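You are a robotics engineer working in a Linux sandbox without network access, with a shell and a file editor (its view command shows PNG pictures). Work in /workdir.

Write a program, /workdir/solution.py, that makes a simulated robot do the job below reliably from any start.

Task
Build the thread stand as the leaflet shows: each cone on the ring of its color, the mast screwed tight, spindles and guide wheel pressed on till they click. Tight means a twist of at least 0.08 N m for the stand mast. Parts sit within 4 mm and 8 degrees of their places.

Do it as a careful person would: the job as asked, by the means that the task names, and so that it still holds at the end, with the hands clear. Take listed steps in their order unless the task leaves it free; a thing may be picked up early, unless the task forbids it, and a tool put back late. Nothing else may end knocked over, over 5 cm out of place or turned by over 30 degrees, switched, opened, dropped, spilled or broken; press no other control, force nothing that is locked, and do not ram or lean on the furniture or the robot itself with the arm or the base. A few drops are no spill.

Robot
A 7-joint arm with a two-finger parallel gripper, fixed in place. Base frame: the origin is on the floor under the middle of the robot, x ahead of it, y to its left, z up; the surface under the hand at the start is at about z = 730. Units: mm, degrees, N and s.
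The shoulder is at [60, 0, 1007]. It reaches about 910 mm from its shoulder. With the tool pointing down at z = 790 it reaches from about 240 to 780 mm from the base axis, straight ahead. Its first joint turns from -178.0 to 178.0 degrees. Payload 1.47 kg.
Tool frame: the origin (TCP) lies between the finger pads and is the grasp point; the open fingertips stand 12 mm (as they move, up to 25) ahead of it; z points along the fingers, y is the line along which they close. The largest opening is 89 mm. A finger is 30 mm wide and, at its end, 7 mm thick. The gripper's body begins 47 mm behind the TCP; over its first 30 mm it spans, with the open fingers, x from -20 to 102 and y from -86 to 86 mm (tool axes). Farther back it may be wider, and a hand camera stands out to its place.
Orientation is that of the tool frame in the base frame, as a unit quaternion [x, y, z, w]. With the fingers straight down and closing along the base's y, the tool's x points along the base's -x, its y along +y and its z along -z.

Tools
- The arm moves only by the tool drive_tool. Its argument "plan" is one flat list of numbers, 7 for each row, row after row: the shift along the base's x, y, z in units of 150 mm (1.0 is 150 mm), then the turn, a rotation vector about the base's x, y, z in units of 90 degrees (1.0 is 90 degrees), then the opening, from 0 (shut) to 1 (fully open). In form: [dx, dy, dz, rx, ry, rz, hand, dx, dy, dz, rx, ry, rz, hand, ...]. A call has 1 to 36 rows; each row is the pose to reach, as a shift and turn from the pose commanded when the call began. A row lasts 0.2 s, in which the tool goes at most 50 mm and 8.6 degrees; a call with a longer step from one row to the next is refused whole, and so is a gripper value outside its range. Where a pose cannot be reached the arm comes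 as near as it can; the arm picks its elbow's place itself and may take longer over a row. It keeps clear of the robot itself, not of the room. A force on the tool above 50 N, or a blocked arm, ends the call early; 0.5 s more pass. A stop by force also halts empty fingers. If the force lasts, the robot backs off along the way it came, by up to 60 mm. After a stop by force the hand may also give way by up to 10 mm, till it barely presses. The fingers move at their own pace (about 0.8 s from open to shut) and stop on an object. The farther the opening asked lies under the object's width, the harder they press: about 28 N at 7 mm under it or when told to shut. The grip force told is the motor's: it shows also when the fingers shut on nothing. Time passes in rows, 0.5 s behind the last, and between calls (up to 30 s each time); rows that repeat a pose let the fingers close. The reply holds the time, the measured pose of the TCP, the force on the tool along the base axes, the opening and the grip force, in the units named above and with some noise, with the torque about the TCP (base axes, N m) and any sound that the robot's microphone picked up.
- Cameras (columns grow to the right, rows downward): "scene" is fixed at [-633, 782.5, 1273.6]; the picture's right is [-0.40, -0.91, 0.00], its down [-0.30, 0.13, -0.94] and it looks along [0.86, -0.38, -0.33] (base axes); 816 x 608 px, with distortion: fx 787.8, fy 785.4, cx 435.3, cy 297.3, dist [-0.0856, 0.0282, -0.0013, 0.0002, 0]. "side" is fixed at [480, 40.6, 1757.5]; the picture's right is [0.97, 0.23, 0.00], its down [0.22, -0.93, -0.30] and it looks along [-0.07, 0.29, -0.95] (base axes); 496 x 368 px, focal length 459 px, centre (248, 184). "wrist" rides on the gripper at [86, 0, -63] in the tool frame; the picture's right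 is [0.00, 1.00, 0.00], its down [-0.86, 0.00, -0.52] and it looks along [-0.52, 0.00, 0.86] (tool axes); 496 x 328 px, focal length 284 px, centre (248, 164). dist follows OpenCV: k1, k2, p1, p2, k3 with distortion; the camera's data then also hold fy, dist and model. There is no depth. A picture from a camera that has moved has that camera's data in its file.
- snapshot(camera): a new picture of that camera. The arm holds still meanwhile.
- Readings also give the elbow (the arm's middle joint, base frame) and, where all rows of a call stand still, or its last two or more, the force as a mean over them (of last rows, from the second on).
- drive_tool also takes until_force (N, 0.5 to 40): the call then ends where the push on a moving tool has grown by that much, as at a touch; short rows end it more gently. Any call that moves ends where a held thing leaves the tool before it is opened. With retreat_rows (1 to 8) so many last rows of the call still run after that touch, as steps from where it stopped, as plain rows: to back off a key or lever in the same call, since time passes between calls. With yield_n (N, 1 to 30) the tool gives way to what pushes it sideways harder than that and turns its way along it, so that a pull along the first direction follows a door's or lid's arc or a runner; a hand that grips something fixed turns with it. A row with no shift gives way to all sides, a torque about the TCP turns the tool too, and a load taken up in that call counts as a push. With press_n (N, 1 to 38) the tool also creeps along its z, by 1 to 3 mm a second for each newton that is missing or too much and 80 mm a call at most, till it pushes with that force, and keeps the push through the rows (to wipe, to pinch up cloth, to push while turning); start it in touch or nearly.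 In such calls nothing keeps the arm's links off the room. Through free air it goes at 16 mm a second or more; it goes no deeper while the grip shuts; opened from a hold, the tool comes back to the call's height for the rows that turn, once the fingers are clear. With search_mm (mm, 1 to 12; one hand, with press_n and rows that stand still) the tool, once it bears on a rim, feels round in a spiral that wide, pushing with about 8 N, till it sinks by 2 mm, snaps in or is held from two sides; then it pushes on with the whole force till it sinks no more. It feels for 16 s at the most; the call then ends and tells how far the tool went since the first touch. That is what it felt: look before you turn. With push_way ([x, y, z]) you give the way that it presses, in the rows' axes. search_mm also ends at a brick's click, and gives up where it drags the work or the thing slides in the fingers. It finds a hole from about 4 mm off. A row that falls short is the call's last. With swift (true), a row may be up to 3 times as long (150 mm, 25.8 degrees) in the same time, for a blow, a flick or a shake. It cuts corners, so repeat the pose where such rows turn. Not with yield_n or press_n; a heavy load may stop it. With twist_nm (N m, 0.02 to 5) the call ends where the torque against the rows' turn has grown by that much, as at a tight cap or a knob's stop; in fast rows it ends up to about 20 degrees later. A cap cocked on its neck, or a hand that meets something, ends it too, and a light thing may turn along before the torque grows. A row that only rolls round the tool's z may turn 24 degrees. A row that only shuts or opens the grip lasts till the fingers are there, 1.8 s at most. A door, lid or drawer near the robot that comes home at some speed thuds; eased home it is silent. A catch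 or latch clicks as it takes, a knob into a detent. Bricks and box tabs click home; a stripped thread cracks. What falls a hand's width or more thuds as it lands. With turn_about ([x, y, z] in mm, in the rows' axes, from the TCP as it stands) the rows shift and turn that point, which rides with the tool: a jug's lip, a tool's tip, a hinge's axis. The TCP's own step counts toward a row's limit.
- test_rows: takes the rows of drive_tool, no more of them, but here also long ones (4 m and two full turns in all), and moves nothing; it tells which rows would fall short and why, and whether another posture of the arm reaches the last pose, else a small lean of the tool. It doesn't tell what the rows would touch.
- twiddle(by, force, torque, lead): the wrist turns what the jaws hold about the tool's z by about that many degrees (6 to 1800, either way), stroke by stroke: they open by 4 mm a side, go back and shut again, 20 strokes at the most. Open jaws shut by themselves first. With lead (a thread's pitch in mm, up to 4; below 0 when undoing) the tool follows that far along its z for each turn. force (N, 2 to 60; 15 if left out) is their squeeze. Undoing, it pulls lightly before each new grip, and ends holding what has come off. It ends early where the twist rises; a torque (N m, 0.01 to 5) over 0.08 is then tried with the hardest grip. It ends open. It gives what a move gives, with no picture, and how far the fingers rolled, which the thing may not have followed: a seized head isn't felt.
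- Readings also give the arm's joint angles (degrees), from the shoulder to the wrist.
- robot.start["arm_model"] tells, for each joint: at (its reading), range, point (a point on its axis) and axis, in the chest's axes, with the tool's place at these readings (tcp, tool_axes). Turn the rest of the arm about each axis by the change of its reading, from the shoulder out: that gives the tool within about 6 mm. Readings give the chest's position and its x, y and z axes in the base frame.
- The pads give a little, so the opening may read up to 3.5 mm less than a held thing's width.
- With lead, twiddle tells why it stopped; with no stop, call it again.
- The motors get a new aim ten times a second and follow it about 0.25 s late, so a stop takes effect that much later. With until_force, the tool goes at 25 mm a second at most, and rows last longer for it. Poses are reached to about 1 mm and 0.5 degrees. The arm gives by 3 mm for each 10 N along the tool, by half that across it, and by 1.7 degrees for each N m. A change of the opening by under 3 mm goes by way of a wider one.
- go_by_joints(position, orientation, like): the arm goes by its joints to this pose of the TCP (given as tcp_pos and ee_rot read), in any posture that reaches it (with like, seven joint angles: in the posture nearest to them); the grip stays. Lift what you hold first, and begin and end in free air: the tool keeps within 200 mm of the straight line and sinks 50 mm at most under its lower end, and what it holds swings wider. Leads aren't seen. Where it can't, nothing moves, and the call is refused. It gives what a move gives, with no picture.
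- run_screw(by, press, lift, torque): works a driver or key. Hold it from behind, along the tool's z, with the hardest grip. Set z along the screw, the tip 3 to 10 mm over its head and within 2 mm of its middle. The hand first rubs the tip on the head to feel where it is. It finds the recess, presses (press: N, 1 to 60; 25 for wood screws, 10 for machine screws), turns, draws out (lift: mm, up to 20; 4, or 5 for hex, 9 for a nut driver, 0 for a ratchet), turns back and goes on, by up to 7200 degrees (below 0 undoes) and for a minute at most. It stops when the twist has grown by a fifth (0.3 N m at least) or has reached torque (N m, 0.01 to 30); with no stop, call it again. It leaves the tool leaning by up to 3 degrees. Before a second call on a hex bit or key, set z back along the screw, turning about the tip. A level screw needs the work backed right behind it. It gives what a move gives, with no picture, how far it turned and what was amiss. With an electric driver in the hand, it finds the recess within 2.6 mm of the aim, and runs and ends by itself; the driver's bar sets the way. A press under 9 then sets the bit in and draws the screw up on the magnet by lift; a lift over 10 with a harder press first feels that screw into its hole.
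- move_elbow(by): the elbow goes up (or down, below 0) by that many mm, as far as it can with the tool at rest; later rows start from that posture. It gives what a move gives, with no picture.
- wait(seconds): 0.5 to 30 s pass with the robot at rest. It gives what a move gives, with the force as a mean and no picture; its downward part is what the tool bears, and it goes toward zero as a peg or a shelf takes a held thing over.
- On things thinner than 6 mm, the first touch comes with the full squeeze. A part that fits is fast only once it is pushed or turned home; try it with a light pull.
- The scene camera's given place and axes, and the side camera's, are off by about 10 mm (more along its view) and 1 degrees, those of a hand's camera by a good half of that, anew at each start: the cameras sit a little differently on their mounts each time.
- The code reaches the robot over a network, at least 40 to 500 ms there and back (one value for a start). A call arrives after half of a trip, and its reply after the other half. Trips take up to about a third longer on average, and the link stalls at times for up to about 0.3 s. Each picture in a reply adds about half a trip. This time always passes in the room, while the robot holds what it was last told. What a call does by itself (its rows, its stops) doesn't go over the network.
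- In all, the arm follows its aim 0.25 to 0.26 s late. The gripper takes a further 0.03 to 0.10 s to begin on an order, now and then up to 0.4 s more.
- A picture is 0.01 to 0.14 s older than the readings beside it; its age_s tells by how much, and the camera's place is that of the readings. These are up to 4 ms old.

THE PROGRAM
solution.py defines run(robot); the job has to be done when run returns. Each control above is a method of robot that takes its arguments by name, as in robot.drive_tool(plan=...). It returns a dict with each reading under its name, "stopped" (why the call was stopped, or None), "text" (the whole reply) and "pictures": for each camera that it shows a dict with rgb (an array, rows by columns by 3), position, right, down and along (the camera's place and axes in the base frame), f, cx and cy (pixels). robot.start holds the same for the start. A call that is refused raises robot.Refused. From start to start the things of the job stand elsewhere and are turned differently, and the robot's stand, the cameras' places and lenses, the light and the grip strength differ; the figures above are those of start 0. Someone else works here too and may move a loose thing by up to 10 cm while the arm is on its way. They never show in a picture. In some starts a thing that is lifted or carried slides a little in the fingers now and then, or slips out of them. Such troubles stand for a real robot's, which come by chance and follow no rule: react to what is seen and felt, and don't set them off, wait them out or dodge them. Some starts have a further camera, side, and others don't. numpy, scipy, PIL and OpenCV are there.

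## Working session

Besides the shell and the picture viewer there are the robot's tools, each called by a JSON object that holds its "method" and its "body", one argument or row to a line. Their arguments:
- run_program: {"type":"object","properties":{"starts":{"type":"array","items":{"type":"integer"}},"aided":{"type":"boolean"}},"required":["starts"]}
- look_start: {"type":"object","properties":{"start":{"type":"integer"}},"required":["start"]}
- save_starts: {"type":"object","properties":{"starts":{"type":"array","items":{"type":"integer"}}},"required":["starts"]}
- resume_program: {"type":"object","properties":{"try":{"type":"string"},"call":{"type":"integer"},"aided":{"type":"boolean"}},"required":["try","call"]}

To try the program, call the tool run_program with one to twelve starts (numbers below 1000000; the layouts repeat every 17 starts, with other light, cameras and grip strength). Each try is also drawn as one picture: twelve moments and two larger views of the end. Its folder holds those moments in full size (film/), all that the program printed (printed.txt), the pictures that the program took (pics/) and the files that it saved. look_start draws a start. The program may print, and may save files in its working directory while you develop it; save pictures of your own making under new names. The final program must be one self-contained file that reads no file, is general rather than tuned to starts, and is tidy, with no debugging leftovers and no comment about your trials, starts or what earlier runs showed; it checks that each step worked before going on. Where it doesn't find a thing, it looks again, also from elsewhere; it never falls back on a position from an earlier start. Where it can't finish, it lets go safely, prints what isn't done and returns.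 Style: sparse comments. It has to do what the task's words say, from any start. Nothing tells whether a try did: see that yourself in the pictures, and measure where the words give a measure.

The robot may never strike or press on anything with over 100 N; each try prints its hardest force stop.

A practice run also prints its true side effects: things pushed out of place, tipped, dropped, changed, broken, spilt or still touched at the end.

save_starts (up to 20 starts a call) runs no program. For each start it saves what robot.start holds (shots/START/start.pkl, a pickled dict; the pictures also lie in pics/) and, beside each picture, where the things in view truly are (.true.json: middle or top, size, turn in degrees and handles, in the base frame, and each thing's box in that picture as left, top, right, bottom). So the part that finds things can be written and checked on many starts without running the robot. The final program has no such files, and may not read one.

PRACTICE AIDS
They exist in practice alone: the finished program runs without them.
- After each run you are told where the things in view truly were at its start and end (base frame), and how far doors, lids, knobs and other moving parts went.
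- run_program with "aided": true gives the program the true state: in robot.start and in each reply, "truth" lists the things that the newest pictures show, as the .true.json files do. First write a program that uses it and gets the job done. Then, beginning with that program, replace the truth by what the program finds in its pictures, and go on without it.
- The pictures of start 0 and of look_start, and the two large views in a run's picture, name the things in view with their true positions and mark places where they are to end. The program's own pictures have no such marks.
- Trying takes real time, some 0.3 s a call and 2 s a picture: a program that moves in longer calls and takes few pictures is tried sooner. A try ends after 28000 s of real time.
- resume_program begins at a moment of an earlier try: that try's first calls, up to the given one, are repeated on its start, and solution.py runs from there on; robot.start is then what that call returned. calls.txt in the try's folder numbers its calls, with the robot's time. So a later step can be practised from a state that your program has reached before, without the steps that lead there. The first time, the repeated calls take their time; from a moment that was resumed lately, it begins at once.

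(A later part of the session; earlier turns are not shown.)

```bash
cd /workdir && wc -l src/* && cat src/a_geometry.py src/b_arm.py
```

```text
  306 src/a_geometry.py
  184 src/b_arm.py
  255 src/c_pictures.py
  260 src/d_bench.py
  283 src/e_plans.py
  527 src/f_job.py
 1815 total
"""Builds the thread stand: spindles, pads, holders, cones, retainers, mast, guide wheel.

The hand camera is calibrated on the base's rings. Parts are found by fitting their outlines to
several pictures, gripped where the hand is clear of everything else, stood upright if need be,
measured again in the hand, and checked on the stand before the next one is fetched.
Units are mm, degrees and N, in the robot's base frame.
"""
import collections
import contextlib
import functools
import itertools

import cv2
import numpy as np
from scipy.ndimage import gaussian_filter1d
from scipy.optimize import least_squares
from scipy.spatial.transform import Rotation

X, Y, Z = np.eye(3)
WIRE_SIDE = 2
BALL = 2.0


def unit(v):
    return v / np.maximum(np.linalg.norm(v, axis=-1, keepdims=True), 1e-9)


def norm(v):
    return float(np.linalg.norm(v))


def turn(vector):
    return Rotation.from_rotvec(vector, degrees=True).as_matrix()


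def turn_between(first, second):
    return Rotation.from_matrix(second @ first.T).as_rotvec(degrees=True)


def angle(a, b):
    return np.degrees(np.arccos(np.clip((unit(a) * unit(b)).sum(axis=-1), -1, 1)))


def bearing(v):
    return np.degrees(np.arctan2(v[..., 1], v[..., 0]))


def wrap(degrees, period=360):
    return (degrees + period / 2) % period - period / 2


def heading(degrees):
    a = np.radians(degrees)
    return np.stack([np.cos(a), np.sin(a), np.zeros_like(a)], axis=-1)


def frame(z, x=X):
    """Axes with the given z, and with x as near to the given x as can be."""
    z = unit(np.asarray(z, float))
    if norm(np.cross(z, x)) < 1e-6:
        x = Y if abs(z[1]) < 0.9 else Z
    x = unit(x - (x @ z) * z)
    return np.column_stack([x, np.cross(z, x), z])


def circle(z, radius, count, phase=0.0):
    """Points on a circle round the z axis, and their tangents."""
    a = phase + np.arange(count) * 360 / count
    return heading(a) * radius + Z * z, heading(a + 90)


def sphere(step):
    """Directions about so many degrees apart."""
    count = int(41253 / step ** 2)
    z = 1 - (2 * np.arange(count) + 1) / count
    return heading(np.arange(count) * 137.508) * np.sqrt(1 - z * z)[:, None] + np.outer(z, Z)


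def segment(start, end, spacing):
    """Points along a line, and their tangents."""
    start, end = np.asarray(start, float), np.asarray(end, float)
    count = max(1, round(norm(end - start) / spacing))
    share = (np.arange(count)[:, None] + 0.5) / count
    return start + share * (end - start), np.tile(unit(end - start), (count, 1))


class Pose:
    """A place and its axes, or a whole batch of them."""

    def __init__(self, p=(0, 0, 0), R=None):
        self.p = np.array(p, float)
        self.R = np.eye(3) if R is None else np.array(R, float)

    @classmethod
    def batch(cls, poses):
        return cls([pose.p for pose in poses], [pose.R for pose in poses])

    def __len__(self):
        return len(self.p)

    def __getitem__(self, index):
        return Pose(self.p[index], self.R[index])

    def __matmul__(self, other):
        return Pose(self.p + (self.R @ other.p[..., None])[..., 0], self.R @ other.R)

    @property
    def axis(self):
        return self.R[..., 2]

    @property
    def tilt(self):
        return angle(self.axis, Z)

    def inverse(self):
        back = np.swapaxes(self.R, -1, -2)
        return Pose(-(back @ self.p[..., None])[..., 0], back)

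    def at(self, points):
        points = np.asarray(points, float)
        if points.ndim == 1:
            return self.R @ points + self.p
        return points @ np.swapaxes(self.R, -1, -2) + self.p[..., None, :]

    def local(self, points):
        return (points - self.p) @ self.R

    def shifted(self, shift):
        return Pose(self.p + shift, self.R)

    def turned(self, vector, about):
        R = turn(vector)
        return Pose(about + R @ (self.p - about), R @ self.R)

    def toward(self, other, share):
        return Pose(self.p + share * (other.p - self.p), turn(share * turn_between(self.R, other.R)) @ self.R)


def same_pose(first, second, shift, degrees):
    return norm(first.p - second.p) < shift and norm(turn_between(first.R, second.R)) < degrees


class Shape:
    """A solid of revolution, given as (height, radius) corners above the middle of its foot.

    rims: its sharp circular edges. painted, black: the heights between which it is coloured, or black.
    leans: the tilts at which it can come to rest. grips: the heights at which it can be held.
    sure: the score in pictures from which it counts as seen.
    """

    period = 15

    def __init__(self, name, colour, outer, rims, leans, grips, bore=None, painted=None, black=None, sure=0.36):
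        self.name, self.colour, self.rims, self.leans, self.grips = name, colour, rims, leans, grips
        self.outer = np.array(outer, float)
        self.outer[:, 0] += np.arange(len(outer)) * 1e-4
        self.bore = np.array(bore or [(0, -9), (1, -9)], float)
        self.height, self.radius = self.outer.max(axis=0)
        self.painted, self.black, self.sure = painted or (0, self.height), black, sure
        self.mark, self.marked = ("dark", black) if black else (colour, self.painted)
        self.middle = Z * self.height / 2
        self.size = float(np.hypot(self.height / 2, self.radius))
        self.balls = self._fill()
        self._outlines = {}

    def radius_at(self, z):
        return np.interp(z, *self.outer.T)

    def depth(self, points):
        """How far points lie inside the material; below 0 outside."""
        r, z = np.hypot(points[..., 0], points[..., 1]), points[..., 2]
        wall = np.minimum(self.radius_at(z) - r, r - np.interp(z, *self.bore.T))
        return np.minimum(wall, np.minimum(z, self.height - z))

    def distance(self, points):
        """About how far points are from the part, its bore taken as filled."""
        r, z = np.hypot(points[..., 0], points[..., 1]), points[..., 2]
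        beyond = np.maximum(-z, z - self.height)
        aside = r - self.radius_at(z)
        return np.where((beyond > 0) & (aside > 0), np.hypot(beyond, aside), np.maximum(beyond, aside))

    def _fill(self):
        """Balls (x, y, z, radius) that stand in for the part where clearance is judged."""
        rings = [(z, self.radius_at(z) - BALL) for z in np.linspace(BALL, self.height - BALL, round(self.height / 4.5))]
        rings += [(z, inner) for z, r in (rings[0], rings[-1]) for inner in np.arange(r - 6, 3, -6)]
        points = np.vstack([circle(z, r, int(r * 1.2) + 3, phase=z * 40)[0] for z, r in rings])
        return np.c_[points, np.full(len(points), BALL)]

    def outline(self, pose, eye):
        """Edge points seen from the eye, their tangents, and the side that the paint lies on."""
        sight = eye - pose.at(self.middle)
        key = (round(angle(sight, pose.axis) / 4), round(np.log(norm(sight)) * 3))
        if key not in self._outlines:
            slant = np.radians(key[0] * 4)
            eye = self.middle + np.exp(key[1] / 3) * np.array([np.sin(slant), 0, np.cos(slant)])
            self._outlines[key] = self._outline(eye)
        points, tangents, sides = self._outlines[key]
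        R = frame(pose.axis, sight)
        return points @ R.T + pose.p, tangents @ R.T, sides

    def _outline(self, eye):
        pieces = [circle(z, r, int(np.clip(r * 2.2, 20, 44))) for z, r in self.rims]
        for (z0, r0), (z1, r1) in zip(self.outer, self.outer[1:]):
            cosine = (r0 + (r1 - r0) / (z1 - z0) * (eye[2] - z0)) / max(eye[0], 1e-6)
            if z1 - z0 > 3 and abs(cosine) < 1:
                for way in heading(np.degrees(np.arccos(cosine)) * np.array([-1, 1])):
                    pieces.append(segment(way * r0 + Z * z0, way * r1 + Z * z1, max(3, self.height / 30)))
        points, tangents = (np.vstack(part) for part in zip(*pieces))
        rays = unit(eye - points)
        steps = np.arange(0.8, 2 * self.size, 0.8)
        seen = self.depth(points[:, None] + rays[:, None] * steps[:, None]).max(axis=1) < 0.2
        points, tangents, rays = points[seen], tangents[seen], rays[seen]
        across = unit(np.cross(tangents, rays))
        steps = np.arange(2 * self.size, -2 * self.size, -0.8)
        sides = np.zeros(len(points))
        for side in (-1, 1):
            probes = (points + side * across)[:, None] + rays[:, None] * steps[:, None]
            inside = self.depth(probes) > 0
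            z = probes[np.arange(len(points)), inside.argmax(axis=1), 2]
            sides += side * (inside.any(axis=1) & (z >= self.painted[0]) & (z <= self.painted[1]))
        return points, tangents, sides


class Wheel(Shape):
    """A hub with six spokes along its x axis and every 60 degrees, a wire rim and eyelets."""

    RIM, EYELETS, WIRE, LEVEL = 51.3, 56.7, 1.5, 3.6
    period = 60

    def __init__(self):
        super().__init__("guide wheel", None, [(0, 10.8), (24, 10.8)], [(24, 10.8)], leans=(), grips=(19, 14), sure=0.3)
        pieces = [circle(self.LEVEL, self.RIM, 72, phase=2.5)]
        for way in heading(np.arange(6) * 60):
            pieces.append(segment(way * 17 + Z * self.LEVEL, way * 47 + Z * self.LEVEL, 3.5))
        self.wires = tuple(np.vstack(part) for part in zip(*pieces))
        points = np.vstack([self.wires[0], circle(self.LEVEL, self.EYELETS + 3, 6)[0]])
        self.balls = np.vstack([self.balls, np.c_[points, np.full(len(points), BALL)]])

    def outline(self, pose, eye):
        wires = pose.at(self.wires[0]), self.wires[1] @ pose.R.T, np.full(len(self.wires[0]), WIRE_SIDE)
        return tuple(np.concatenate(pair) for pair in zip(super().outline(pose, eye), wires))


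class Drawing:
    """Flat lines whose look doesn't depend on where they are seen from."""

    middle = np.zeros(3)

    def __init__(self, colour, pieces):
        self.colour = colour
        self.points, self.tangents = (np.vstack([piece[i] for piece in pieces]) for i in range(2))
        self.sides = np.concatenate([np.full(len(points), side) for points, _, side in pieces])

    def outline(self, pose, eye):
        return pose.at(self.points), self.tangents @ pose.R.T, self.sides


def ring_edges(station):
    inner, outer = (circle(0, radius, 44) for radius in RING_RADII)
    return [(inner[0] + station, inner[1], 1), (outer[0] + station, outer[1], -1)]


def cone_shape(colour):
    outer = [(0, 24.8), (4.9, 24.8), (9.3, 27.8), (74.5, 19.2), (76.6, 17), (76.6, 11.6), (85, 11.6)]
    rims = [(0, 17), (0, 24.8), (4.9, 24.8), (9.3, 27.8), (74.5, 19.2), (76.6, 11.6), (85, 11.6), (85, 8.4)]
    return Shape(colour + " cone", colour, outer, rims, leans=(14, 98), grips=(58, 42, 22),
                 bore=[(0, 17), (85, 8.4)], painted=(5, 76.7))


def lines(ends, spacing, side):
    return [(*segment(start, end, spacing), side) for start, end in ends]


SPINDLE = Shape("spindle", None, [(0, 3), (1, 3.6), (13, 3.6), (13, 7), (15, 7), (16, 4.7), (131, 4.7), (133, 3.4)],
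                [(0, 3), (13.5, 6.9), (131, 4.7)], leans=(91,), grips=(112, 80), black=(20, 125), sure=0.45)
PAD = Shape("felt pad", "dark", [(0, 27), (10, 27)], [(0.5, 27), (10, 27), (0, 7.5), (10, 7.5)],
            leans=(20, 90), grips=(5, 7.5), bore=[(0, 7.5), (10, 7.5)])
HOLDER = Shape("cone holder", "red", [(0, 14.8), (39, 11.3), (40, 10.5)], [(0, 14.8), (39.8, 10.6), (0, 5.1), (40, 5.1)],
               leans=(25, 95, 180), grips=(28, 18), bore=[(0, 5.1), (40, 5.1)])
RETAINER = Shape("retainer", None, [(0, 13.3), (8.5, 13.3), (14, 9)],
                 [(0, 13.3), (8.5, 13.3), (14, 9), (0, 5), (14, 5)],
                 leans=(39, 90, 180), grips=(5, 6.5, 3), bore=[(0, 5), (14, 5)])
MAST = Shape("mast", None, [(0, 9.5), (15.4, 9.5), (15.4, 5.2), (150, 5.2), (150, 12.2), (177.5, 12.2), (177.5, 4), (190.5, 4)],
             [(0, 9.5), (15.4, 9.5), (150, 12.2), (177.5, 12.2), (190, 3.8)], leans=(89,), grips=(164,),
             black=(153, 175), sure=0.42)
WHEEL = Wheel()
COLOURS = ("blue", "gold", "green")
CONES = {colour: cone_shape(colour) for colour in COLOURS}

# The base's frame lies in the middle of its top, with x toward the blue ring.
BASE_RADIUS, BASE_HEIGHT, BOARD_HEIGHT, RACK_HEIGHT, SPINDLE_PIN = 98.0, 20.0, 11.0, 16.0, 13.0
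TABLE_HEIGHT, THREAD_PITCH = 730.0, 1.25
RING_RADII, RACK_HALF = (22.2, 35.7), np.array([62.0, 11.5])
STATIONS = {colour: 58 * heading(120 * i) for i, colour in enumerate(COLOURS)}
BASE = Drawing("vivid", [edge for station in STATIONS.values() for edge in ring_edges(station)])

# The board's frame lies in the middle of its top, with y toward the leaflet.
BOARD_HALF = np.array([360.0, 150.0])
BOARD_CORNERS = np.array([[-1, -1, 0], [1, -1, 0], [1, 1, 0], [-1, 1, 0]]) * [*BOARD_HALF, 0]
BOARD = Drawing(None, lines(zip(BOARD_CORNERS, np.roll(BOARD_CORNERS, 1, axis=0)), 10, 0))

# The leaflet is an A3 card; its frame lies in the middle of its lower edge.
LEAFLET_HALF, LEAFLET_LENGTH, LEAFLET_SLOPE = 210.0, 297.0, 60.0
LEAFLET = Drawing(None, lines([((-201, y, 0), (201, y, 0)) for y in (3, 95, 182)]
                              + [((x, 8, 0), (x, 182, 0)) for x in (-205, 0, 205)]
                              + [((x, 95, 0), (x, 182, 0)) for x in (-100.5, 100.5)], 7, WIRE_SIDE))


class Chain:
    """The arm's joints, from the model that the robot gives of itself."""

    FREE = [0, 1, 3, 4, 5]

    def __init__(self, start):
        model = start["arm_model"]
        chest = Pose(start["chest position"], np.transpose(start["chest axes"]))
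        self.rest, self.limits = np.array(model["at"]), np.array(model["range"])
        self.points, self.axes = chest.at(model["point"]), unit(np.array(model["axis"]) @ chest.R.T)
        self.tool = chest @ Pose(model["tcp"], np.transpose(model["tool_axes"]))
        self.shoulder = self.points[0]

    def forward(self, joints):
        """The tool's poses, and each joint's axis and point, for rows of joint angles."""
        link, axes, points = Pose(), [], []
        for axis, point, change in zip(self.axes, self.points, (joints - self.rest).T):
            R = turn(change[:, None] * axis)
            link = link @ Pose(point - R @ point, R)
            axes.append(link.R @ axis)
            points.append(link.at(point))
        return link @ self.tool, np.stack(axes, axis=1), np.stack(points, axis=1)

    def may_reach(self, goals):
        """A quick test that rules out goals for which the wrist would be too far off."""
        wrist = self.tool.local(self.points[5])
        upper, fore = norm(self.points[3] - self.points[1]), norm(self.points[5] - self.points[3])
        apart = np.linalg.norm(goals.p + goals.axis * wrist[2] - self.shoulder, axis=1)
        return apart < upper + fore + norm(wrist[:2])

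    def solve(self, goals):
        """Joint angles with the elbow upright, the joints' places, and which goals are well in reach."""
        joints = np.tile([0.0, 0, 0, 75, 0, 75, 0], (len(goals), 1))
        joints[:, 0] = bearing(goals.p - 250 * goals.axis - self.shoulder)
        for _ in range(16):
            tool, axes, points = self.forward(joints)
            error = np.c_[goals.p - tool.p, 250 * (goals.axis - tool.axis)]
            axes, levers = axes[:, self.FREE], tool.p[:, None] - points[:, self.FREE]
            J = np.concatenate([np.cross(axes, levers), 250 * np.cross(axes, tool.axis[:, None])], axis=2)
            step = np.degrees(np.linalg.solve(J @ J.transpose(0, 2, 1) + 60 * np.eye(5), J @ error[..., None]))
            joints[:, self.FREE] += step[..., 0] / np.maximum(1, np.abs(step).max(axis=1) / 25)
        tool, _, points = self.forward(joints)
        joints[:, 6] = bearing(np.einsum("ni,nij->nj", goals.R[..., 0], tool.R))
        reached = np.linalg.norm(error, axis=1) < 1
        reached &= ((joints > self.limits[:, 0] + 12) & (joints < self.limits[:, 1] - 12)).all(axis=1)
        reached &= (joints[:, 3] > 38) & (np.abs(joints[:, 4]) < 110) & (joints[:, 5] > -50)
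        return joints, points, reached


FULL_OPENING = 89.1


def fingertip(gap):
    """How far the fingertips stand ahead of the TCP; the fingers swing forward as they shut."""
    return np.sqrt(55 ** 2 - (gap / 2 - 9.03) ** 2) - 29.6


def hand_boxes(gap):
    """The hand as boxes in the tool's frame: low corner, high corner, spacing of points on them."""
    tip, y = fingertip(gap), gap / 2
    finger = [((-15, y, tip - 14), (15, y + 7, tip), 5), ((-15, y, tip - 42), (15, y + 14, tip - 14), 7),
              ((-12, y, tip - 60), (12, y + 24, tip - 40), 9), ((-10, 20, -95), (10, y + 42, tip - 52), 12)]
    other = [((a[0], -b[1], a[2]), (b[0], -a[1], b[2]), spacing) for a, b, spacing in finger]
    body = [((-23, -52, -80), (23, 52, -47), 10), ((-38, -52, -152), (38, 52, -80), 16),
            ((-60, -20, -123), (-20, 20, -78), 14), ((72, -17, -100), (112, 17, -60), 12),
            ((30, -6, -128), (80, 6, -85), 14), ((-50, -50, -300), (50, 50, -152), 25)]
    return finger + other + body


@functools.lru_cache(maxsize=None)
def hand_corners(gap):
    return np.array([corner for low, high, _ in hand_boxes(gap) for corner in itertools.product(*zip(low, high))])


@functools.lru_cache(maxsize=None)
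def hand_balls(gap):
    """Balls on the hand's surface; the sparser they stand, the larger they are."""
    balls = []
    for low, high, spacing in hand_boxes(gap):
        lines = [np.linspace(a, b, int(np.ceil((b - a) / spacing)) + 1) for a, b in zip(low, high)]
        points = np.array(list(itertools.product(*lines)))
        points = points[((points == low) | (points == high)).any(axis=1)]
        balls.append(np.c_[points, np.full(len(points), (spacing - 5) * 0.6)])
    return np.vstack(balls)


def straight(start, end, step=45.0):
    count = int(max(norm(end.p - start.p) / step, norm(turn_between(start.R, end.R)) / 7.8)) + 1
    return [start.toward(end, (i + 1) / count) for i in range(count)]


class Arm:
    """Sends rows to the robot, and keeps track of the commanded pose that rows count from."""

    def __init__(self, robot):
        self.robot, self.chain = robot, Chain(robot.start)
        self.read(robot.start)
        self.opening = self.gap
        self.resume()

    def read(self, reply):
        self.tool = Pose(reply["tcp_pos"], Rotation.from_quat(reply["ee_rot"]).as_matrix())
        self.joints = np.array(reply["joint angles"])
        self.gap, self.force = reply["finger_gap"], np.array(reply["contact_force"])
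        self.stopped, self.text = reply["stopped"], reply["text"]

    def resume(self):
        self.aim, self.doubt = self.tool, 20.0

    def plan(self, poses):
        """Rows for as many of the poses as fit in one call, and how many those are."""
        rows, last, count = [], np.zeros(6), 0
        for pose in poses:
            row = np.r_[(pose.p - self.aim.p) / 150, turn_between(self.aim.R, pose.R) / 90]
            pieces = int(max(norm((row - last)[:3]) * 150 / 49, norm((row - last)[3:]) * 90 / 8.4)) + 1
            if len(rows) + pieces > 36:
                break
            rows += list(np.linspace(last, row, pieces + 1)[1:])
            last, count = row, count + 1
        hand = np.clip(self.opening / FULL_OPENING, 0, 1)
        return np.c_[rows, np.full(len(rows), hand)].round(6).ravel().tolist(), count

    def can_follow(self, poses):
        return "would fall short" not in self.robot.test_rows(plan=self.plan(poses)[0])

    def follow(self, poses, **options):
        """Goes through the poses; False if something ended that early."""
        while poses:
            plan, count = self.plan(poses)
            self.read(self.robot.drive_tool(plan=plan, **options))
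            if self.stopped or "out of reach" in self.text:
                self.resume()
                return False
            self.doubt += 0.02 + norm(poses[count - 1].p - self.aim.p) / 400
            self.aim, poses = poses[count - 1], poses[count:]
        self.aim = self.aim.toward(self.tool, self.doubt / (self.doubt + 1))
        self.doubt /= self.doubt + 1
        return True

    def move(self, goal, step=45.0, **options):
        return self.follow(straight(self.aim, goal, step) + [goal], **options)

    def lower(self, goal):
        """Goes down slowly; False if the hand or its load met something."""
        near = goal.shifted(Z * min(7, self.aim.p[2] - goal.p[2]))
        return self.follow(straight(self.aim, near, 20) + straight(near, goal, 2.5), until_force=5)

    def align(self, goal, point, tolerance, height_tolerance=2.0):
        """Every move ends a little off, so this nudges the tool till a point that rides with it is in place."""
        for attempt in range(14):
            miss, leeway = self.tool.at(point) - goal.at(point), 1 + attempt / 12
            if norm(miss[:2]) < tolerance * leeway and abs(miss[2]) < height_tolerance * leeway:
                break
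            if norm(self.force) > 4.5 or not self.follow([goal.shifted(Z * 0.05 * (-1) ** attempt)]):
                break

    def press(self, force, rows, give_way=False):
        """Creeps straight down till it pushes with that force; True if something clicked."""
        sideways = self.force * [1, 1, 0]
        shift = unit(sideways) * min(0.3 * norm(sideways), 0.9) * (give_way and norm(sideways) > 1.2)
        plan = self.plan([self.aim.shifted(shift)] * rows)[0]
        self.read(self.robot.drive_tool(plan=plan, press_n=force, push_way=[0, 0, -1]))
        self.resume()
        return any(sound in self.text for sound in ("snap", "click"))

    def twiddle(self, by, torque):
        reply = self.robot.twiddle(by=by, force=15, torque=torque, lead=np.sign(by) * THREAD_PITCH)
        self.read(reply)
        self.resume()
        self.opening = self.gap

    def unwind(self):
        """Brings the elbow upright again, with the tool ending where it is."""
        joints = self.chain.solve(Pose.batch([self.aim]))[0][0]
        quaternion = Rotation.from_matrix(self.aim.R).as_quat()
        self.read(self.robot.go_by_joints(position=self.aim.p.tolist(), orientation=quaternion.tolist(),
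                                          like=joints.tolist()))
        self.resume()

    def set_opening(self, opening):
        self.opening = opening
        self.read(self.robot.drive_tool(plan=self.plan([self.aim] * 2)[0]))
```

```bash
cd /workdir && cat src/c_pictures.py
```

```text
# Hue, its tolerance, and the saturations between which a pixel begins to count.
PAINTS = {"red": (8, 12, 0.38, 0.52), "gold": (41, 12, 0.44, 0.58), "green": (130, 32, 0.18, 0.32),
          "blue": (221, 25, 0.25, 0.42)}


def ramp(value, zero, one):
    return np.clip((value - zero) / (one - zero), 0, 1)


def blur(image, sigma):
    return cv2.GaussianBlur(image, (0, 0), sigma)


def sample(image, pixels):
    """The image at a two-dimensional array of pixel places."""
    return cv2.remap(image, pixels.astype(np.float32), None, cv2.INTER_LINEAR, borderMode=cv2.BORDER_REPLICATE)


def camera_pose(picture):
    axes = np.transpose([picture["right"], picture["down"], picture["along"]])
    return Pose(picture["position"], Rotation.from_matrix(axes).as_matrix())


class View:
    """A picture and the camera's pose; for the hand camera also the hand, which hides some of it."""

    def __init__(self, picture, camera, white=1.0, hand=None, gap=0.0):
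        self.camera, self.hand, self.gap = camera, hand, gap
        self.f, self.centre = picture["f"], np.array([picture["cx"], picture["cy"]]) - 0.5
        self.rgb = (picture["rgb"] / white).astype(np.float32)
        self.size = np.array(self.rgb.shape[1::-1])
        if "dist" in picture:
            lens = np.array([[self.f, 0, self.centre[0]], [0, picture.get("fy", self.f), self.centre[1]], [0, 0, 1]])
            ideal = np.array([[self.f, 0, self.centre[0]], [0, self.f, self.centre[1]], [0, 0, 1]])
            self.rgb = cv2.undistort(self.rgb, lens, np.array(picture["dist"], float), None, ideal)
        self._paints = {}

    def project(self, points):
        local = self.camera.local(points)
        return local[..., :2] / np.maximum(local[..., 2:], 1) * self.f + self.centre

    def rays(self, pixels):
        return np.c_[(pixels - self.centre) / self.f, np.ones(len(pixels))] @ self.camera.R.T

    def normals(self, points, tangents):
        along = unit(self.project(points + 0.1 * tangents) - self.project(points))
        return np.c_[-along[:, 1], along[:, 0]]

    def free(self):
        """1 where the picture shows something other than the hand."""
        mask = np.zeros(self.size[::-1], np.float32)
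        mask[3:-3, 3:-3] = 1
        for low, high, _ in hand_boxes(self.gap)[:8] if self.hand is not None else []:
            corners = np.array(list(itertools.product(*zip(np.subtract(low, 1), np.add(high, 1)))))
            corners[:, 2] = np.maximum(corners[:, 2], -65)
            cv2.fillConvexPoly(mask, cv2.convexHull(self.project(self.hand.at(corners)).astype(np.int32)), 0)
        return mask

    def shows(self, points):
        return sample(self.free, self.project(points)[None])[0] > 0.9

    def free_of(self, things):
        """1 where the picture shows neither the hand nor any of those things."""
        mask = self.free.copy()
        for thing in things:
            if self.camera.local(thing.points)[:, 2].min() > 30:
                cv2.fillConvexPoly(mask, cv2.convexHull(self.project(thing.points).astype(np.int32)), 0)
        return cv2.erode(mask, np.ones((7, 7)))

    def paint(self, colour):
        """How well each pixel has that colour, from 0 to 1."""
        if colour not in self._paints:
            hue, saturation, value = cv2.split(cv2.cvtColor(blur(self.rgb, 0.7), cv2.COLOR_RGB2HSV))
            if colour == "vivid":
                match = np.max([self.paint(each) for each in COLOURS], axis=0)
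            elif colour == "dark":
                match = ramp(value / np.percentile(value, 80), 0.72, 0.56) * ramp(saturation, 0.36, 0.24)
            else:
                middle, spread, low, high = PAINTS[colour]
                match = ramp(abs(wrap(hue - middle)), 1.5 * spread, spread) * ramp(saturation, low, high)
                match *= ramp(value, 20, 40)
            self._paints[colour] = match.astype(np.float32)
        return self._paints[colour]

    def grain(self):
        """The way that edges run at each pixel, as a doubled angle, and how clearly."""
        smooth = blur(self.rgb, 0.8)
        dx, dy = (cv2.Sobel(smooth, -1, *order, scale=1 / 8) for order in ((1, 0), (0, 1)))
        xx, yy, xy = ((a * b).mean(axis=2) for a, b in ((dx, dx), (dy, dy), (dx, dy)))
        return blur(np.dstack([xx - yy, 2 * xy]) / (xx + yy + 9)[..., None], 0.7)

    def agreement(self, colour, outline, shifts):
        """For each shift of an outline: how well the picture bears it out, and how much of it shows."""
        points, tangents, sides = outline
        normals = self.normals(points, tangents)
        pixels = self.project(points + shifts[:, None])
        weights = sample(self.free, pixels)
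        doubled = np.c_[normals[:, 0] ** 2 - normals[:, 1] ** 2, 2 * normals.prod(axis=1)]
        score = (sample(self.grain, pixels) * doubled).sum(axis=2)
        if colour:
            inward = 2 * normals * sides[:, None]
            contrast = sample(self.paint(colour), pixels + inward) - sample(self.paint(colour), pixels - inward)
            score = np.where(abs(sides) == 1, 0.4 * score + 0.6 * contrast, score)
        return (score * weights).sum(axis=1) / len(points), weights.mean(axis=1)

    def edges(self, colour, outline, span):
        """Looks across an outline for edges. Gives the outline's points, normals, edge pixels and weights."""
        points, tangents, sides = outline
        pixels, normals = self.project(points), self.normals(points, tangents)
        offsets = np.arange(-span - 3, span + 3.1, 0.5)
        line = pixels[:, None] + normals[:, None] * offsets[:, None]
        beside = normals[:, None, ::-1] * [1, -1]
        profile = sum(sample(self.rgb, line + k * beside) for k in (-1, 0, 1)) / 3
        slope = np.linalg.norm(gaussian_filter1d(profile, 1.3, axis=1, order=1), axis=2) * 2
        wires = sides == WIRE_SIDE
        if wires.any():
            width = Wheel.WIRE * self.f / norm(points.mean(axis=0) - self.camera.p)
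            slope[wires] = gaussian_filter1d(slope[wires], 2 * width + 1, axis=1)
        merit = np.sqrt(slope) * np.exp(-0.5 * (offsets / span) ** 2) * (abs(offsets) <= span)
        if colour:
            paint = sample(self.paint(colour), line)
            rise = (np.roll(paint, -4, axis=1) - np.roll(paint, 4, axis=1)) * sides[:, None]
            merit *= np.where(abs(sides[:, None]) == 1, np.clip(rise, 0.25, 0.7), 1)
        merit *= (slope >= np.roll(slope, 1, axis=1)) & (slope >= np.roll(slope, -1, axis=1))
        best, rows = np.clip(merit.argmax(axis=1), 1, len(offsets) - 2), np.arange(len(points))
        before, peak, after = (slope[rows, best + k] for k in (-1, 0, 1))
        found = pixels + normals * (offsets[best] + 0.25 * (after - before) / (2 * peak - before - after + 1e-6))[:, None]
        weights = ramp(peak, 3, 14) * (merit.max(axis=1) > 0) * (sample(self.free, found[None])[0] > 0.9)
        keep = (weights > 0) & self.shows(points)
        return points[keep], normals[keep], found[keep], weights[keep]


def visible_outline(shape, pose, view, others=()):
    """The part of a shape's outline that the other things don't hide."""
    points, tangents, sides = shape.outline(pose, view.camera.p)
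    lengths = np.linalg.norm(view.camera.p - points, axis=1)
    rays = (view.camera.p - points) / lengths[:, None]
    seen = np.ones(len(points), bool)
    for other in others:
        along = ((other.middle - points) * rays).sum(axis=1)
        near = np.linalg.norm(points + along[:, None] * rays - other.middle, axis=1) < other.shape.size + 2
        if near.any():
            steps = along[near, None] + np.arange(-other.shape.size, other.shape.size, 3)
            probes = other.pose.local(points[near, None] + rays[near, None] * steps[..., None])
            seen[near] &= ~((other.shape.distance(probes) < 1.5) & (steps > 5)).any(axis=1)
    return points[seen], tangents[seen], sides[seen]


def in_sight(shape, pose, view, others, within):
    """The share of the outline that shows in the view; none if it is farther off than given."""
    if norm(pose.p - view.camera.p) > within or view.camera.local(pose.p)[2] < 60:
        return 0.0
    points = visible_outline(shape, pose, view, others)[0]
    return view.shows(points).sum() / len(shape.outline(pose, view.camera.p)[0]) if len(points) else 0.0


def scan(shape, pose, shifts, views, others=()):
    """How well the views bear out the shape at each shift from the pose, from about 0 to 1."""
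    total, weight = np.zeros(len(shifts)), np.zeros(len(shifts))
    for view in views:
        outline = visible_outline(shape, pose, view, others)
        if len(outline[0]) > 8:
            stride = 1 if len(shifts) == 1 else len(outline[0]) // 50 + 1
            score, share = view.agreement(shape.colour, [part[::stride] for part in outline], shifts)
            unhidden = len(outline[0]) / len(shape.outline(pose, view.camera.p)[0])
            total, weight = total + score * unhidden, weight + share * unhidden
    return total / (weight + 0.15)


def match(shape, pose, views, others=()):
    return float(scan(shape, pose, np.zeros((1, 3)), views, others)[0])


def fit(shape, pose, views, others=(), slack=(8, 8, 8, 15, 15, 15), axes=np.eye(3), spans=(5, 3, 2), about=None):
    """Moves a pose till the outline lies on the edges in the views.

    The slack tells how far the given pose may be off, along and round the given axes.
    """
    start, pivot = pose, shape.middle if about is None else pose.local(about)
    stiffness = np.kron(np.eye(2), axes.T) / np.array(slack, float)[:, None]
    for span in spans:
        found = [(view, *view.edges(shape.colour, outline, span)) for view in views
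                 if len((outline := visible_outline(shape, pose, view, others))[0])]
        found = [(view, pose.local(points), *rest) for view, points, *rest in found]
        for tolerance in np.array([0.8, 0.5, 0.3, 0.25]) * span:
            centre = pose.at(pivot)
            rows = [stiffness]
            misses = [stiffness @ np.r_[start.at(pivot) - centre, turn_between(pose.R, start.R)]]
            for view, local, normals, edges, weights in found:
                points = pose.at(local)
                pixels, depth = view.project(points), view.camera.local(points)[:, 2:]
                miss = ((edges - pixels) * normals).sum(axis=1)
                pull = np.c_[view.f * normals, -((pixels - view.centre) * normals).sum(axis=1)] / depth
                pull = pull @ view.camera.R.T
                trust = np.sqrt(weights) / (1 + (miss / tolerance / 1.5) ** 2) / 1.5
                rows.append(np.c_[pull, np.radians(np.cross(points - centre, pull))] * trust[:, None])
                misses.append(miss * trust)
            step = np.linalg.lstsq(np.vstack(rows), np.concatenate(misses), rcond=None)[0]
            pose = pose.turned(step[3:], centre).shifted(step[:3])
    return pose


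def find_rings(view, height, centre, reach):
    """The best place for the base's three rings at that height, and how well they show."""
    cell = 3.0
    line = np.arange(-reach, reach + 1, cell)
    x, y = np.meshgrid(centre[0] + line, centre[1] + line)
    pixels = view.project(np.dstack([x, y, np.full_like(x, height)]))
    r = np.hypot(*np.mgrid[-15:16, -15:16]) * cell
    ring, white = (r > RING_RADII[0]) & (r < RING_RADII[1]), (r < RING_RADII[0] - 5) | ((r > 40) & (r < 45))
    kernel = (ring / ring.sum() - white / white.sum()).astype(np.float32)
    free = sample(view.free, pixels)
    rings = {colour: cv2.dilate(cv2.filter2D(sample(view.paint(colour), pixels) * free, -1, kernel), None)
             for colour in COLOURS}
    best = -1.0, None
    for yaw in range(0, 360, 4):
        R = turn(Z * yaw)
        scores = [np.roll(rings[colour], -np.round(R @ STATIONS[colour] / cell).astype(int)[1::-1], axis=(0, 1))
                  for colour in COLOURS]
        score = 0.7 * np.mean(scores, axis=0) + 0.3 * np.min(scores, axis=0)
        at = np.unravel_index(blur(score, 1).argmax(), score.shape)
        if score[at] > best[0]:
            best = float(score[at]), Pose([x[at], y[at], height], R)
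    return best


def calibrate(views, mount, base, others):
    """Fits the camera's pose on the hand, and the base's place and turn, to the rings in several views."""
    def model(x):
        camera = mount @ Pose(x[:3], turn(x[3:6]))
        for view in views:
            view.camera = view.hand @ camera
        return camera, base.turned(Z * x[8], base.p).shifted([*x[6:8], 0])

    def misses(x):
        pose = model(x)[1]
        return np.concatenate([((view.project(pose.at(local)) - edges) * normals).sum(axis=1) * weights
                               for view, local, normals, edges, weights in found])

    def residuals(x, scale):
        miss = misses(x)
        return np.r_[np.sign(miss) * scale * np.sqrt(np.log1p((miss / scale) ** 2)), x[:3] / 2, 3 * x[3:6]]

    x = np.zeros(9)
    for span in (12, 6, 3, 2):
        pose = model(x)[1]
        found = [(view, *view.edges(BASE.colour, visible_outline(BASE, pose, view, others), span)) for view in views
                 if in_sight(BASE, pose, view, others, 520) > 0.4]
        found = [(view, pose.local(points), *rest) for view, points, *rest in found]
        x = least_squares(residuals, x, args=(span / 4,), x_scale="jac").x
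    return *model(x), float(np.median(abs(misses(x))))
```

```bash
cd /workdir && cat src/d_bench.py
```

```text
class Thing:
    """A part and the views that show it.

    held, home: its pose in the hand, and on the base once seated. perched: it is on its post, but not home.
    """

    def __init__(self, shape, pose, score=1.0, views=()):
        self.shape, self.pose, self.score, self.views = shape, pose, score, list(views)
        self.held = self.width = self.home = None
        self.lost = self.perched = self.fastened = self.stayed = False

    @property
    def middle(self):
        return self.pose.at(self.shape.middle)

    @property
    def points(self):
        return self.pose.at(self.shape.balls[:, :3])

    def distance(self, points):
        return self.shape.distance(self.pose.local(points))

    def overlaps(self, others, depth=1.5):
        return any(norm(self.middle - other.middle) < self.shape.size + other.shape.size
                   and min(self.distance(other.points).min(), other.distance(self.points).min()) < -depth
                   for other in others)


def grid(reach, step):
    line = np.arange(-reach, reach + 0.1, step)
    return np.array([[x, y, 0] for y in line for x in line])


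def peaks(scores, places, least):
    found = (scores == cv2.dilate(scores, np.ones((9, 9)))) & (scores > least)
    return list(zip(scores[found], places[found]))


def ranked(shape, trials, views, others):
    """Each pose at the best of its shifts, the one that the views bear out best first."""
    found = []
    for pose, shifts in trials:
        scores = scan(shape, pose, shifts, views, others)
        found.append((scores.max(), pose.shifted(shifts[scores.argmax()])))
    return [pose for _, pose in sorted(found, key=lambda pair: -pair[0])]


def best_views(point, views, count):
    showing = [view for view in views if view.shows(point + grid(12, 12)).mean() > 0.5]
    return sorted(showing, key=lambda view: norm(view.camera.p - point))[:count]


def resting(shape, R, place, floor):
    """The pose with those axes that has its middle over the place and touches the floor."""
    heights, radii = shape.outer.T
    sag = ((heights - shape.height / 2) * R[2, 2] - radii * np.hypot(R[2, 0], R[2, 1])).min()
    return Pose(np.r_[place[:2], floor - sag] - R @ shape.middle, R)


def leaning(lean, yaw):
    return turn(Z * yaw) @ turn(Y * lean)


def reversed_end_for_end(shape, pose):
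    return pose @ Pose(Z * shape.height, turn(Y * 180))


class Bench:
    """What is known of the workplace: where the board, base, rack, leaflet and parts are."""

    def __init__(self, base):
        self.base, self.things, self.rack = base, [], None
        self.board = base @ Pose([-20, 0, -BASE_HEIGHT], turn(Z * -90))
        self.leaflet = self.board @ Pose([0, 165, -6], turn(X * LEAFLET_SLOPE))

    def locate_fixtures(self, views):
        self.board = self._locate(BOARD, self.board, views, grid(120, 5), (0, -3, 3))
        shifts = np.array([[x, y, 0] for x in range(-120, 121, 5) for y in range(-30, 91, 3)])
        self.leaflet = self._locate(LEAFLET, self.leaflet, views, shifts, range(-10, 11, 2))

    def _locate(self, drawing, guess, views, shifts, yaws):
        trials = [(guess.turned(Z * yaw, guess.p), shifts @ self.board.R.T) for yaw in yaws]
        return fit(drawing, ranked(drawing, trials, views, ())[0], views, slack=(9, 9, 0.01, 0.01, 0.01, 3))

    def locate_rack(self):
        feet = np.array([thing.pose.p for thing in self.loose(SPINDLE) if thing.pose.tilt < 9])
        if self.rack is None and len(feet) == 3:
            self.rack = Pose(feet.mean(axis=0), frame(Z, feet[1] - feet[0]))

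    def move_base(self, base):
        self.base = base
        for thing in self.seated():
            thing.pose = base @ thing.home

    def others(self, *but):
        return [thing for thing in self.things if not thing.lost and thing not in but]

    def loose(self, shape=None):
        return [thing for thing in self.others() if thing.home is None and shape in (None, thing.shape)]

    def seated(self):
        return [thing for thing in self.things if thing.home is not None]

    def floor(self, points, margin=0.0):
        """The height of the table, board, rack or base under each point."""
        top = self.board.p[2]
        on_board = (np.abs(self.board.local(points)[..., :2]) < BOARD_HALF + margin).all(axis=-1)
        height = np.where(on_board, top, top - BOARD_HEIGHT)
        if self.rack is not None:
            inside = np.abs(self.rack.local(points)[..., :2]) < RACK_HALF + 2 * margin
            height = np.where(inside.all(axis=-1), top + RACK_HEIGHT, height)
        radius = np.linalg.norm((points - self.base.p)[..., :2], axis=-1)
        return np.where(radius < BASE_RADIUS + 2 * margin, self.base.p[2], height)

    def standing_height(self, shape, points):
        """The height of an upright part's foot; a spindle only stands with its pin in the rack or the base."""
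        if shape is SPINDLE:
            return np.maximum(self.floor(points), self.board.p[2] + RACK_HEIGHT) - SPINDLE_PIN
        return self.floor(points)

    def on_base(self, thing):
        return (self.floor(thing.points) == self.base.p[2]).any()

    def on_table(self, points):
        place, card = self.board.local(points), self.leaflet.local(points)
        behind_leaflet = (np.abs(card[..., 0]) < LEAFLET_HALF) & (card[..., 2] < 0)
        return (np.abs(place[..., :2] - [0, 60]) < [560, 330]).all(axis=-1) & ~behind_leaflet

    def hints(self, shape, views, centre, reach, axis):
        """Places for the middle of the shape that are worth a closer look, with their scores."""
        step, tile = 3, 24
        count = int(np.ceil(2 * reach / step / tile))
        line = (np.arange(count * tile) - count * tile / 2) * step
        places = np.dstack([*np.meshgrid(line, line), np.zeros((len(line), len(line)))]) + centre
        places[..., 2] = self.standing_height(shape, places) if axis[2] > 0.5 else self.floor(places)
        places[..., 2] += shape.height / 2 if axis[2] > 0.5 else shape.radius
        if shape.colour:
            pixels = [view.project(places) for view in views]
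            free = [sample(view.free, at) for view, at in zip(views, pixels)]
            total = sum(sample(view.paint(shape.colour), at) * shown for view, at, shown in zip(views, pixels, free))
            scores = blur(total / (sum(free) + 0.3), shape.radius / step / 2)
        else:
            scores = np.zeros(places.shape[:2], np.float32)
            for i, j in itertools.product(range(0, len(line), tile), repeat=2):
                block = places[i:i + tile, j:j + tile].reshape(-1, 3)
                middle, R = block.mean(axis=0), frame(axis)
                if self.on_table(block).any():
                    near = sorted(views, key=lambda view: norm(view.camera.p - middle))[:5]
                    tried = Pose(middle - R @ shape.middle, R)
                    scores[i:i + tile, j:j + tile] = scan(shape, tried, block - middle, near).reshape(tile, tile)
        scores *= self.on_table(places) & (np.linalg.norm((places - self.base.p)[..., :2], axis=-1) > 14)
        return peaks(scores, places, 0.15)

    def blots(self, shape, views, centre, reach):
        """Places at any height that have the shape's paint or black in all views, with their scores."""
        step, (low, high) = 3, shape.marked
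        line = np.arange(-reach, reach + 1, step)
        places = np.dstack([*np.meshgrid(line, line), np.zeros((len(line), len(line)))]) + centre
        floor, width = self.floor(places), 2 * shape.radius_at((low + high) / 2)
        alike = [other for other in self.others() if other.shape.mark == shape.mark]
        masks = [view.free_of(alike) for view in views]
        patch = np.ones([int(width / step) + 5] * 2)
        heights, layers = self.board.p[2] + np.arange(-6, 115, 6), []
        for places[..., 2] in heights:
            pixels = [view.project(places) for view in views]
            free = [sample(mask, at) for mask, at in zip(masks, pixels)]
            total = sum(sample(view.paint(shape.mark), at) * shown for view, at, shown in zip(views, pixels, free))
            narrow = cv2.morphologyEx(total / (sum(free) + 0.7), cv2.MORPH_TOPHAT, patch) * (places[..., 2] > floor)
            layers.append(blur(narrow, width / step / 4) * np.sqrt(blur(narrow, max(high - low, width) / step / 4)))
        places[..., 2] = heights[np.argmax(layers, axis=0)]
        return peaks(np.max(layers, axis=0) * self.on_table(places), places, 0.06)

    def tumbled(self, shape, place, views, others):
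        """The likeliest poses, of any tilt, that have the shape's paint or black at the place."""
        views, (low, high) = best_views(place, views, 3), shape.marked
        others = [other for other in others if norm(other.middle - place) < 200]
        shifts = np.vstack([grid(3 if shape.black else 9, 3) + Z * lift for lift in range(-12, 13, 4)])
        poses = [Pose(place - axis * (low + high) / 2, frame(axis)) for axis in sphere(np.clip(330 / shape.size, 4, 14))]
        poses = [pose for pose in poses if self.afloat(Thing(shape, pose), ()) > -20]
        poses = ranked(shape, [(pose, shifts) for pose in poses], views, others)[:5]
        poses += [reversed_end_for_end(shape, pose) for pose in poses]
        poses = [pose @ Pose(R=turn(Z * spin)) for pose in poses for spin in (range(0, 60, 10) if shape is WHEEL else [0])]
        slides = np.arange(-0.4, 0.4, 0.015) * (high - low)
        return ranked(shape, [(pose, np.outer(slides, pose.axis)) for pose in poses], views, others)[:3]

    def examine(self, shape, place, views, others, guesses=()):
        """The shape in the posture near that place, or near one of the guesses, that the views bear out best."""
        views = best_views(place, views, 4)
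        others = [other for other in others if norm(other.middle - place) < 200]
        shifts = grid(max(9, min(shape.size * 0.4, 21)) // 3 * 3, 3)
        postures = [(0, yaw) for yaw in (range(0, 60, 10) if shape is WHEEL else [0])]
        for lean in shape.leans:
            step = 360 if lean == 180 else 45 if lean < 45 else 6 if shape.size > 60 else 20
            postures += [(lean, yaw) for yaw in range(0, 360, step)]
        floors = np.unique(self.floor(place + circle(0, min(shape.size, 25), 8)[0]))
        trials = [(resting(shape, leaning(lean, yaw), place, floor), shifts) for lean, yaw in postures
                  for floor in ([self.standing_height(shape, place)] if shape is SPINDLE and lean == 0 else floors)]
        poses = ranked(shape, trials, views, others)
        poses = [pose for pose in poses if not Thing(shape, pose).overlaps(others, 4)] or poses
        poses = [*poses[:3], *[pose for pose in poses[3:] if pose.tilt < 1][:len(floors)], *guesses]
        found = [self.refine(shape, pose, views, others) for pose in poses]
        best = max(found, key=lambda thing: thing.score)
        if shape not in (PAD, WHEEL):
            found.append(self.refine(shape, reversed_end_for_end(shape, best.pose), views, others))
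        return max(found, key=lambda thing: thing.score + 0.02 * (thing.pose.tilt < 1) - thing.overlaps(others))

    def afloat(self, thing, others):
        """How far a thing is from resting on the floor or on another; below 0 if it is sunk in the floor."""
        points = thing.points
        gap = (points[:, 2] - BALL - self.floor(points)).min()
        gap += SPINDLE_PIN * (thing.shape is SPINDLE and thing.pose.tilt < 9)
        return min([gap] + [max(other.distance(points).min() - BALL, 2) for other in others])

    def refine(self, shape, pose, views, others):
        """The thing that the views show near that pose, laid flat on the floor where it nearly is."""
        pose = fit(shape, pose, views, others, slack=(8, 8, 4, 15, 15, 15))
        if shape is PAD and pose.tilt > 100:
            pose = reversed_end_for_end(shape, pose)
        middle, standing = pose.at(shape.middle), shape is SPINDLE and pose.tilt < 9
        afloat = self.afloat(Thing(shape, pose), others)
        score = match(shape, pose, views, others) - np.clip(0.04 * (abs(afloat) - 1.5), 0, 0.15)
        for lean in [0] + [lean for lean in shape.leans if lean > 80]:
            if abs(pose.tilt - lean) < 9:
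                axis = leaning(lean, bearing(pose.axis))[:, 2]
                floor = self.standing_height(shape, middle) if standing else self.floor(middle)
                flat = resting(shape, frame(axis, pose.R[:, 0]), middle, floor)
                flat = fit(shape, flat, views, others, slack=(8, 8, 0.01, 0.01, 0.01, 15), spans=(3, 2))
                if (flat_score := match(shape, flat, views, others)) > score - 0.06:
                    pose, score = flat, flat_score
        if shape.black and views:
            core = pose.at(segment(*np.outer(shape.black, Z), 4)[0])
            dark = max((sample(view.paint("dark"), view.project(core)[None]) * view.shows(core)).mean() for view in views)
            score *= ramp(dark, 0.1, 0.5)
        return Thing(shape, pose, score, views)

    def search(self, shape, wanted, views, centre, reach, fallen=False):
        """Things of that shape that aren't known yet, the clearest first."""
        known, found = self.others(), []
        if fallen and shape.mark:
            hints = self.blots(shape, views, centre, reach)
        else:
            axes = [Z, *heading(np.arange(0, 180, 45))] if fallen and shape.leans else [Z]
            hints = [hint for axis in axes for hint in self.hints(shape, views, centre, reach, axis)]
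        places = [place for _, place in sorted(hints, key=lambda pair: -pair[0])
                  if all(other.distance(place) > 2 for other in known)]
        for place in places:
            clear = [thing for thing in found if thing.score > 0.5 and not thing.overlaps(known)]
            if len(found) == 2 * wanted + 4 or (fallen and len(clear) == wanted):
                break
            if all(thing.distance(place) > 2 or thing.score < 0.5 for thing in found):
                guesses = self.tumbled(shape, place, views, known) if fallen else []
                place = guesses[0].at(shape.middle) if guesses and shape.black else place
                found.append(self.examine(shape, place, views, known, guesses))
        kept = []
        for thing in sorted(found, key=lambda thing: -thing.score):
            if not thing.overlaps(known + kept):
                kept.append(thing)
        return kept
```

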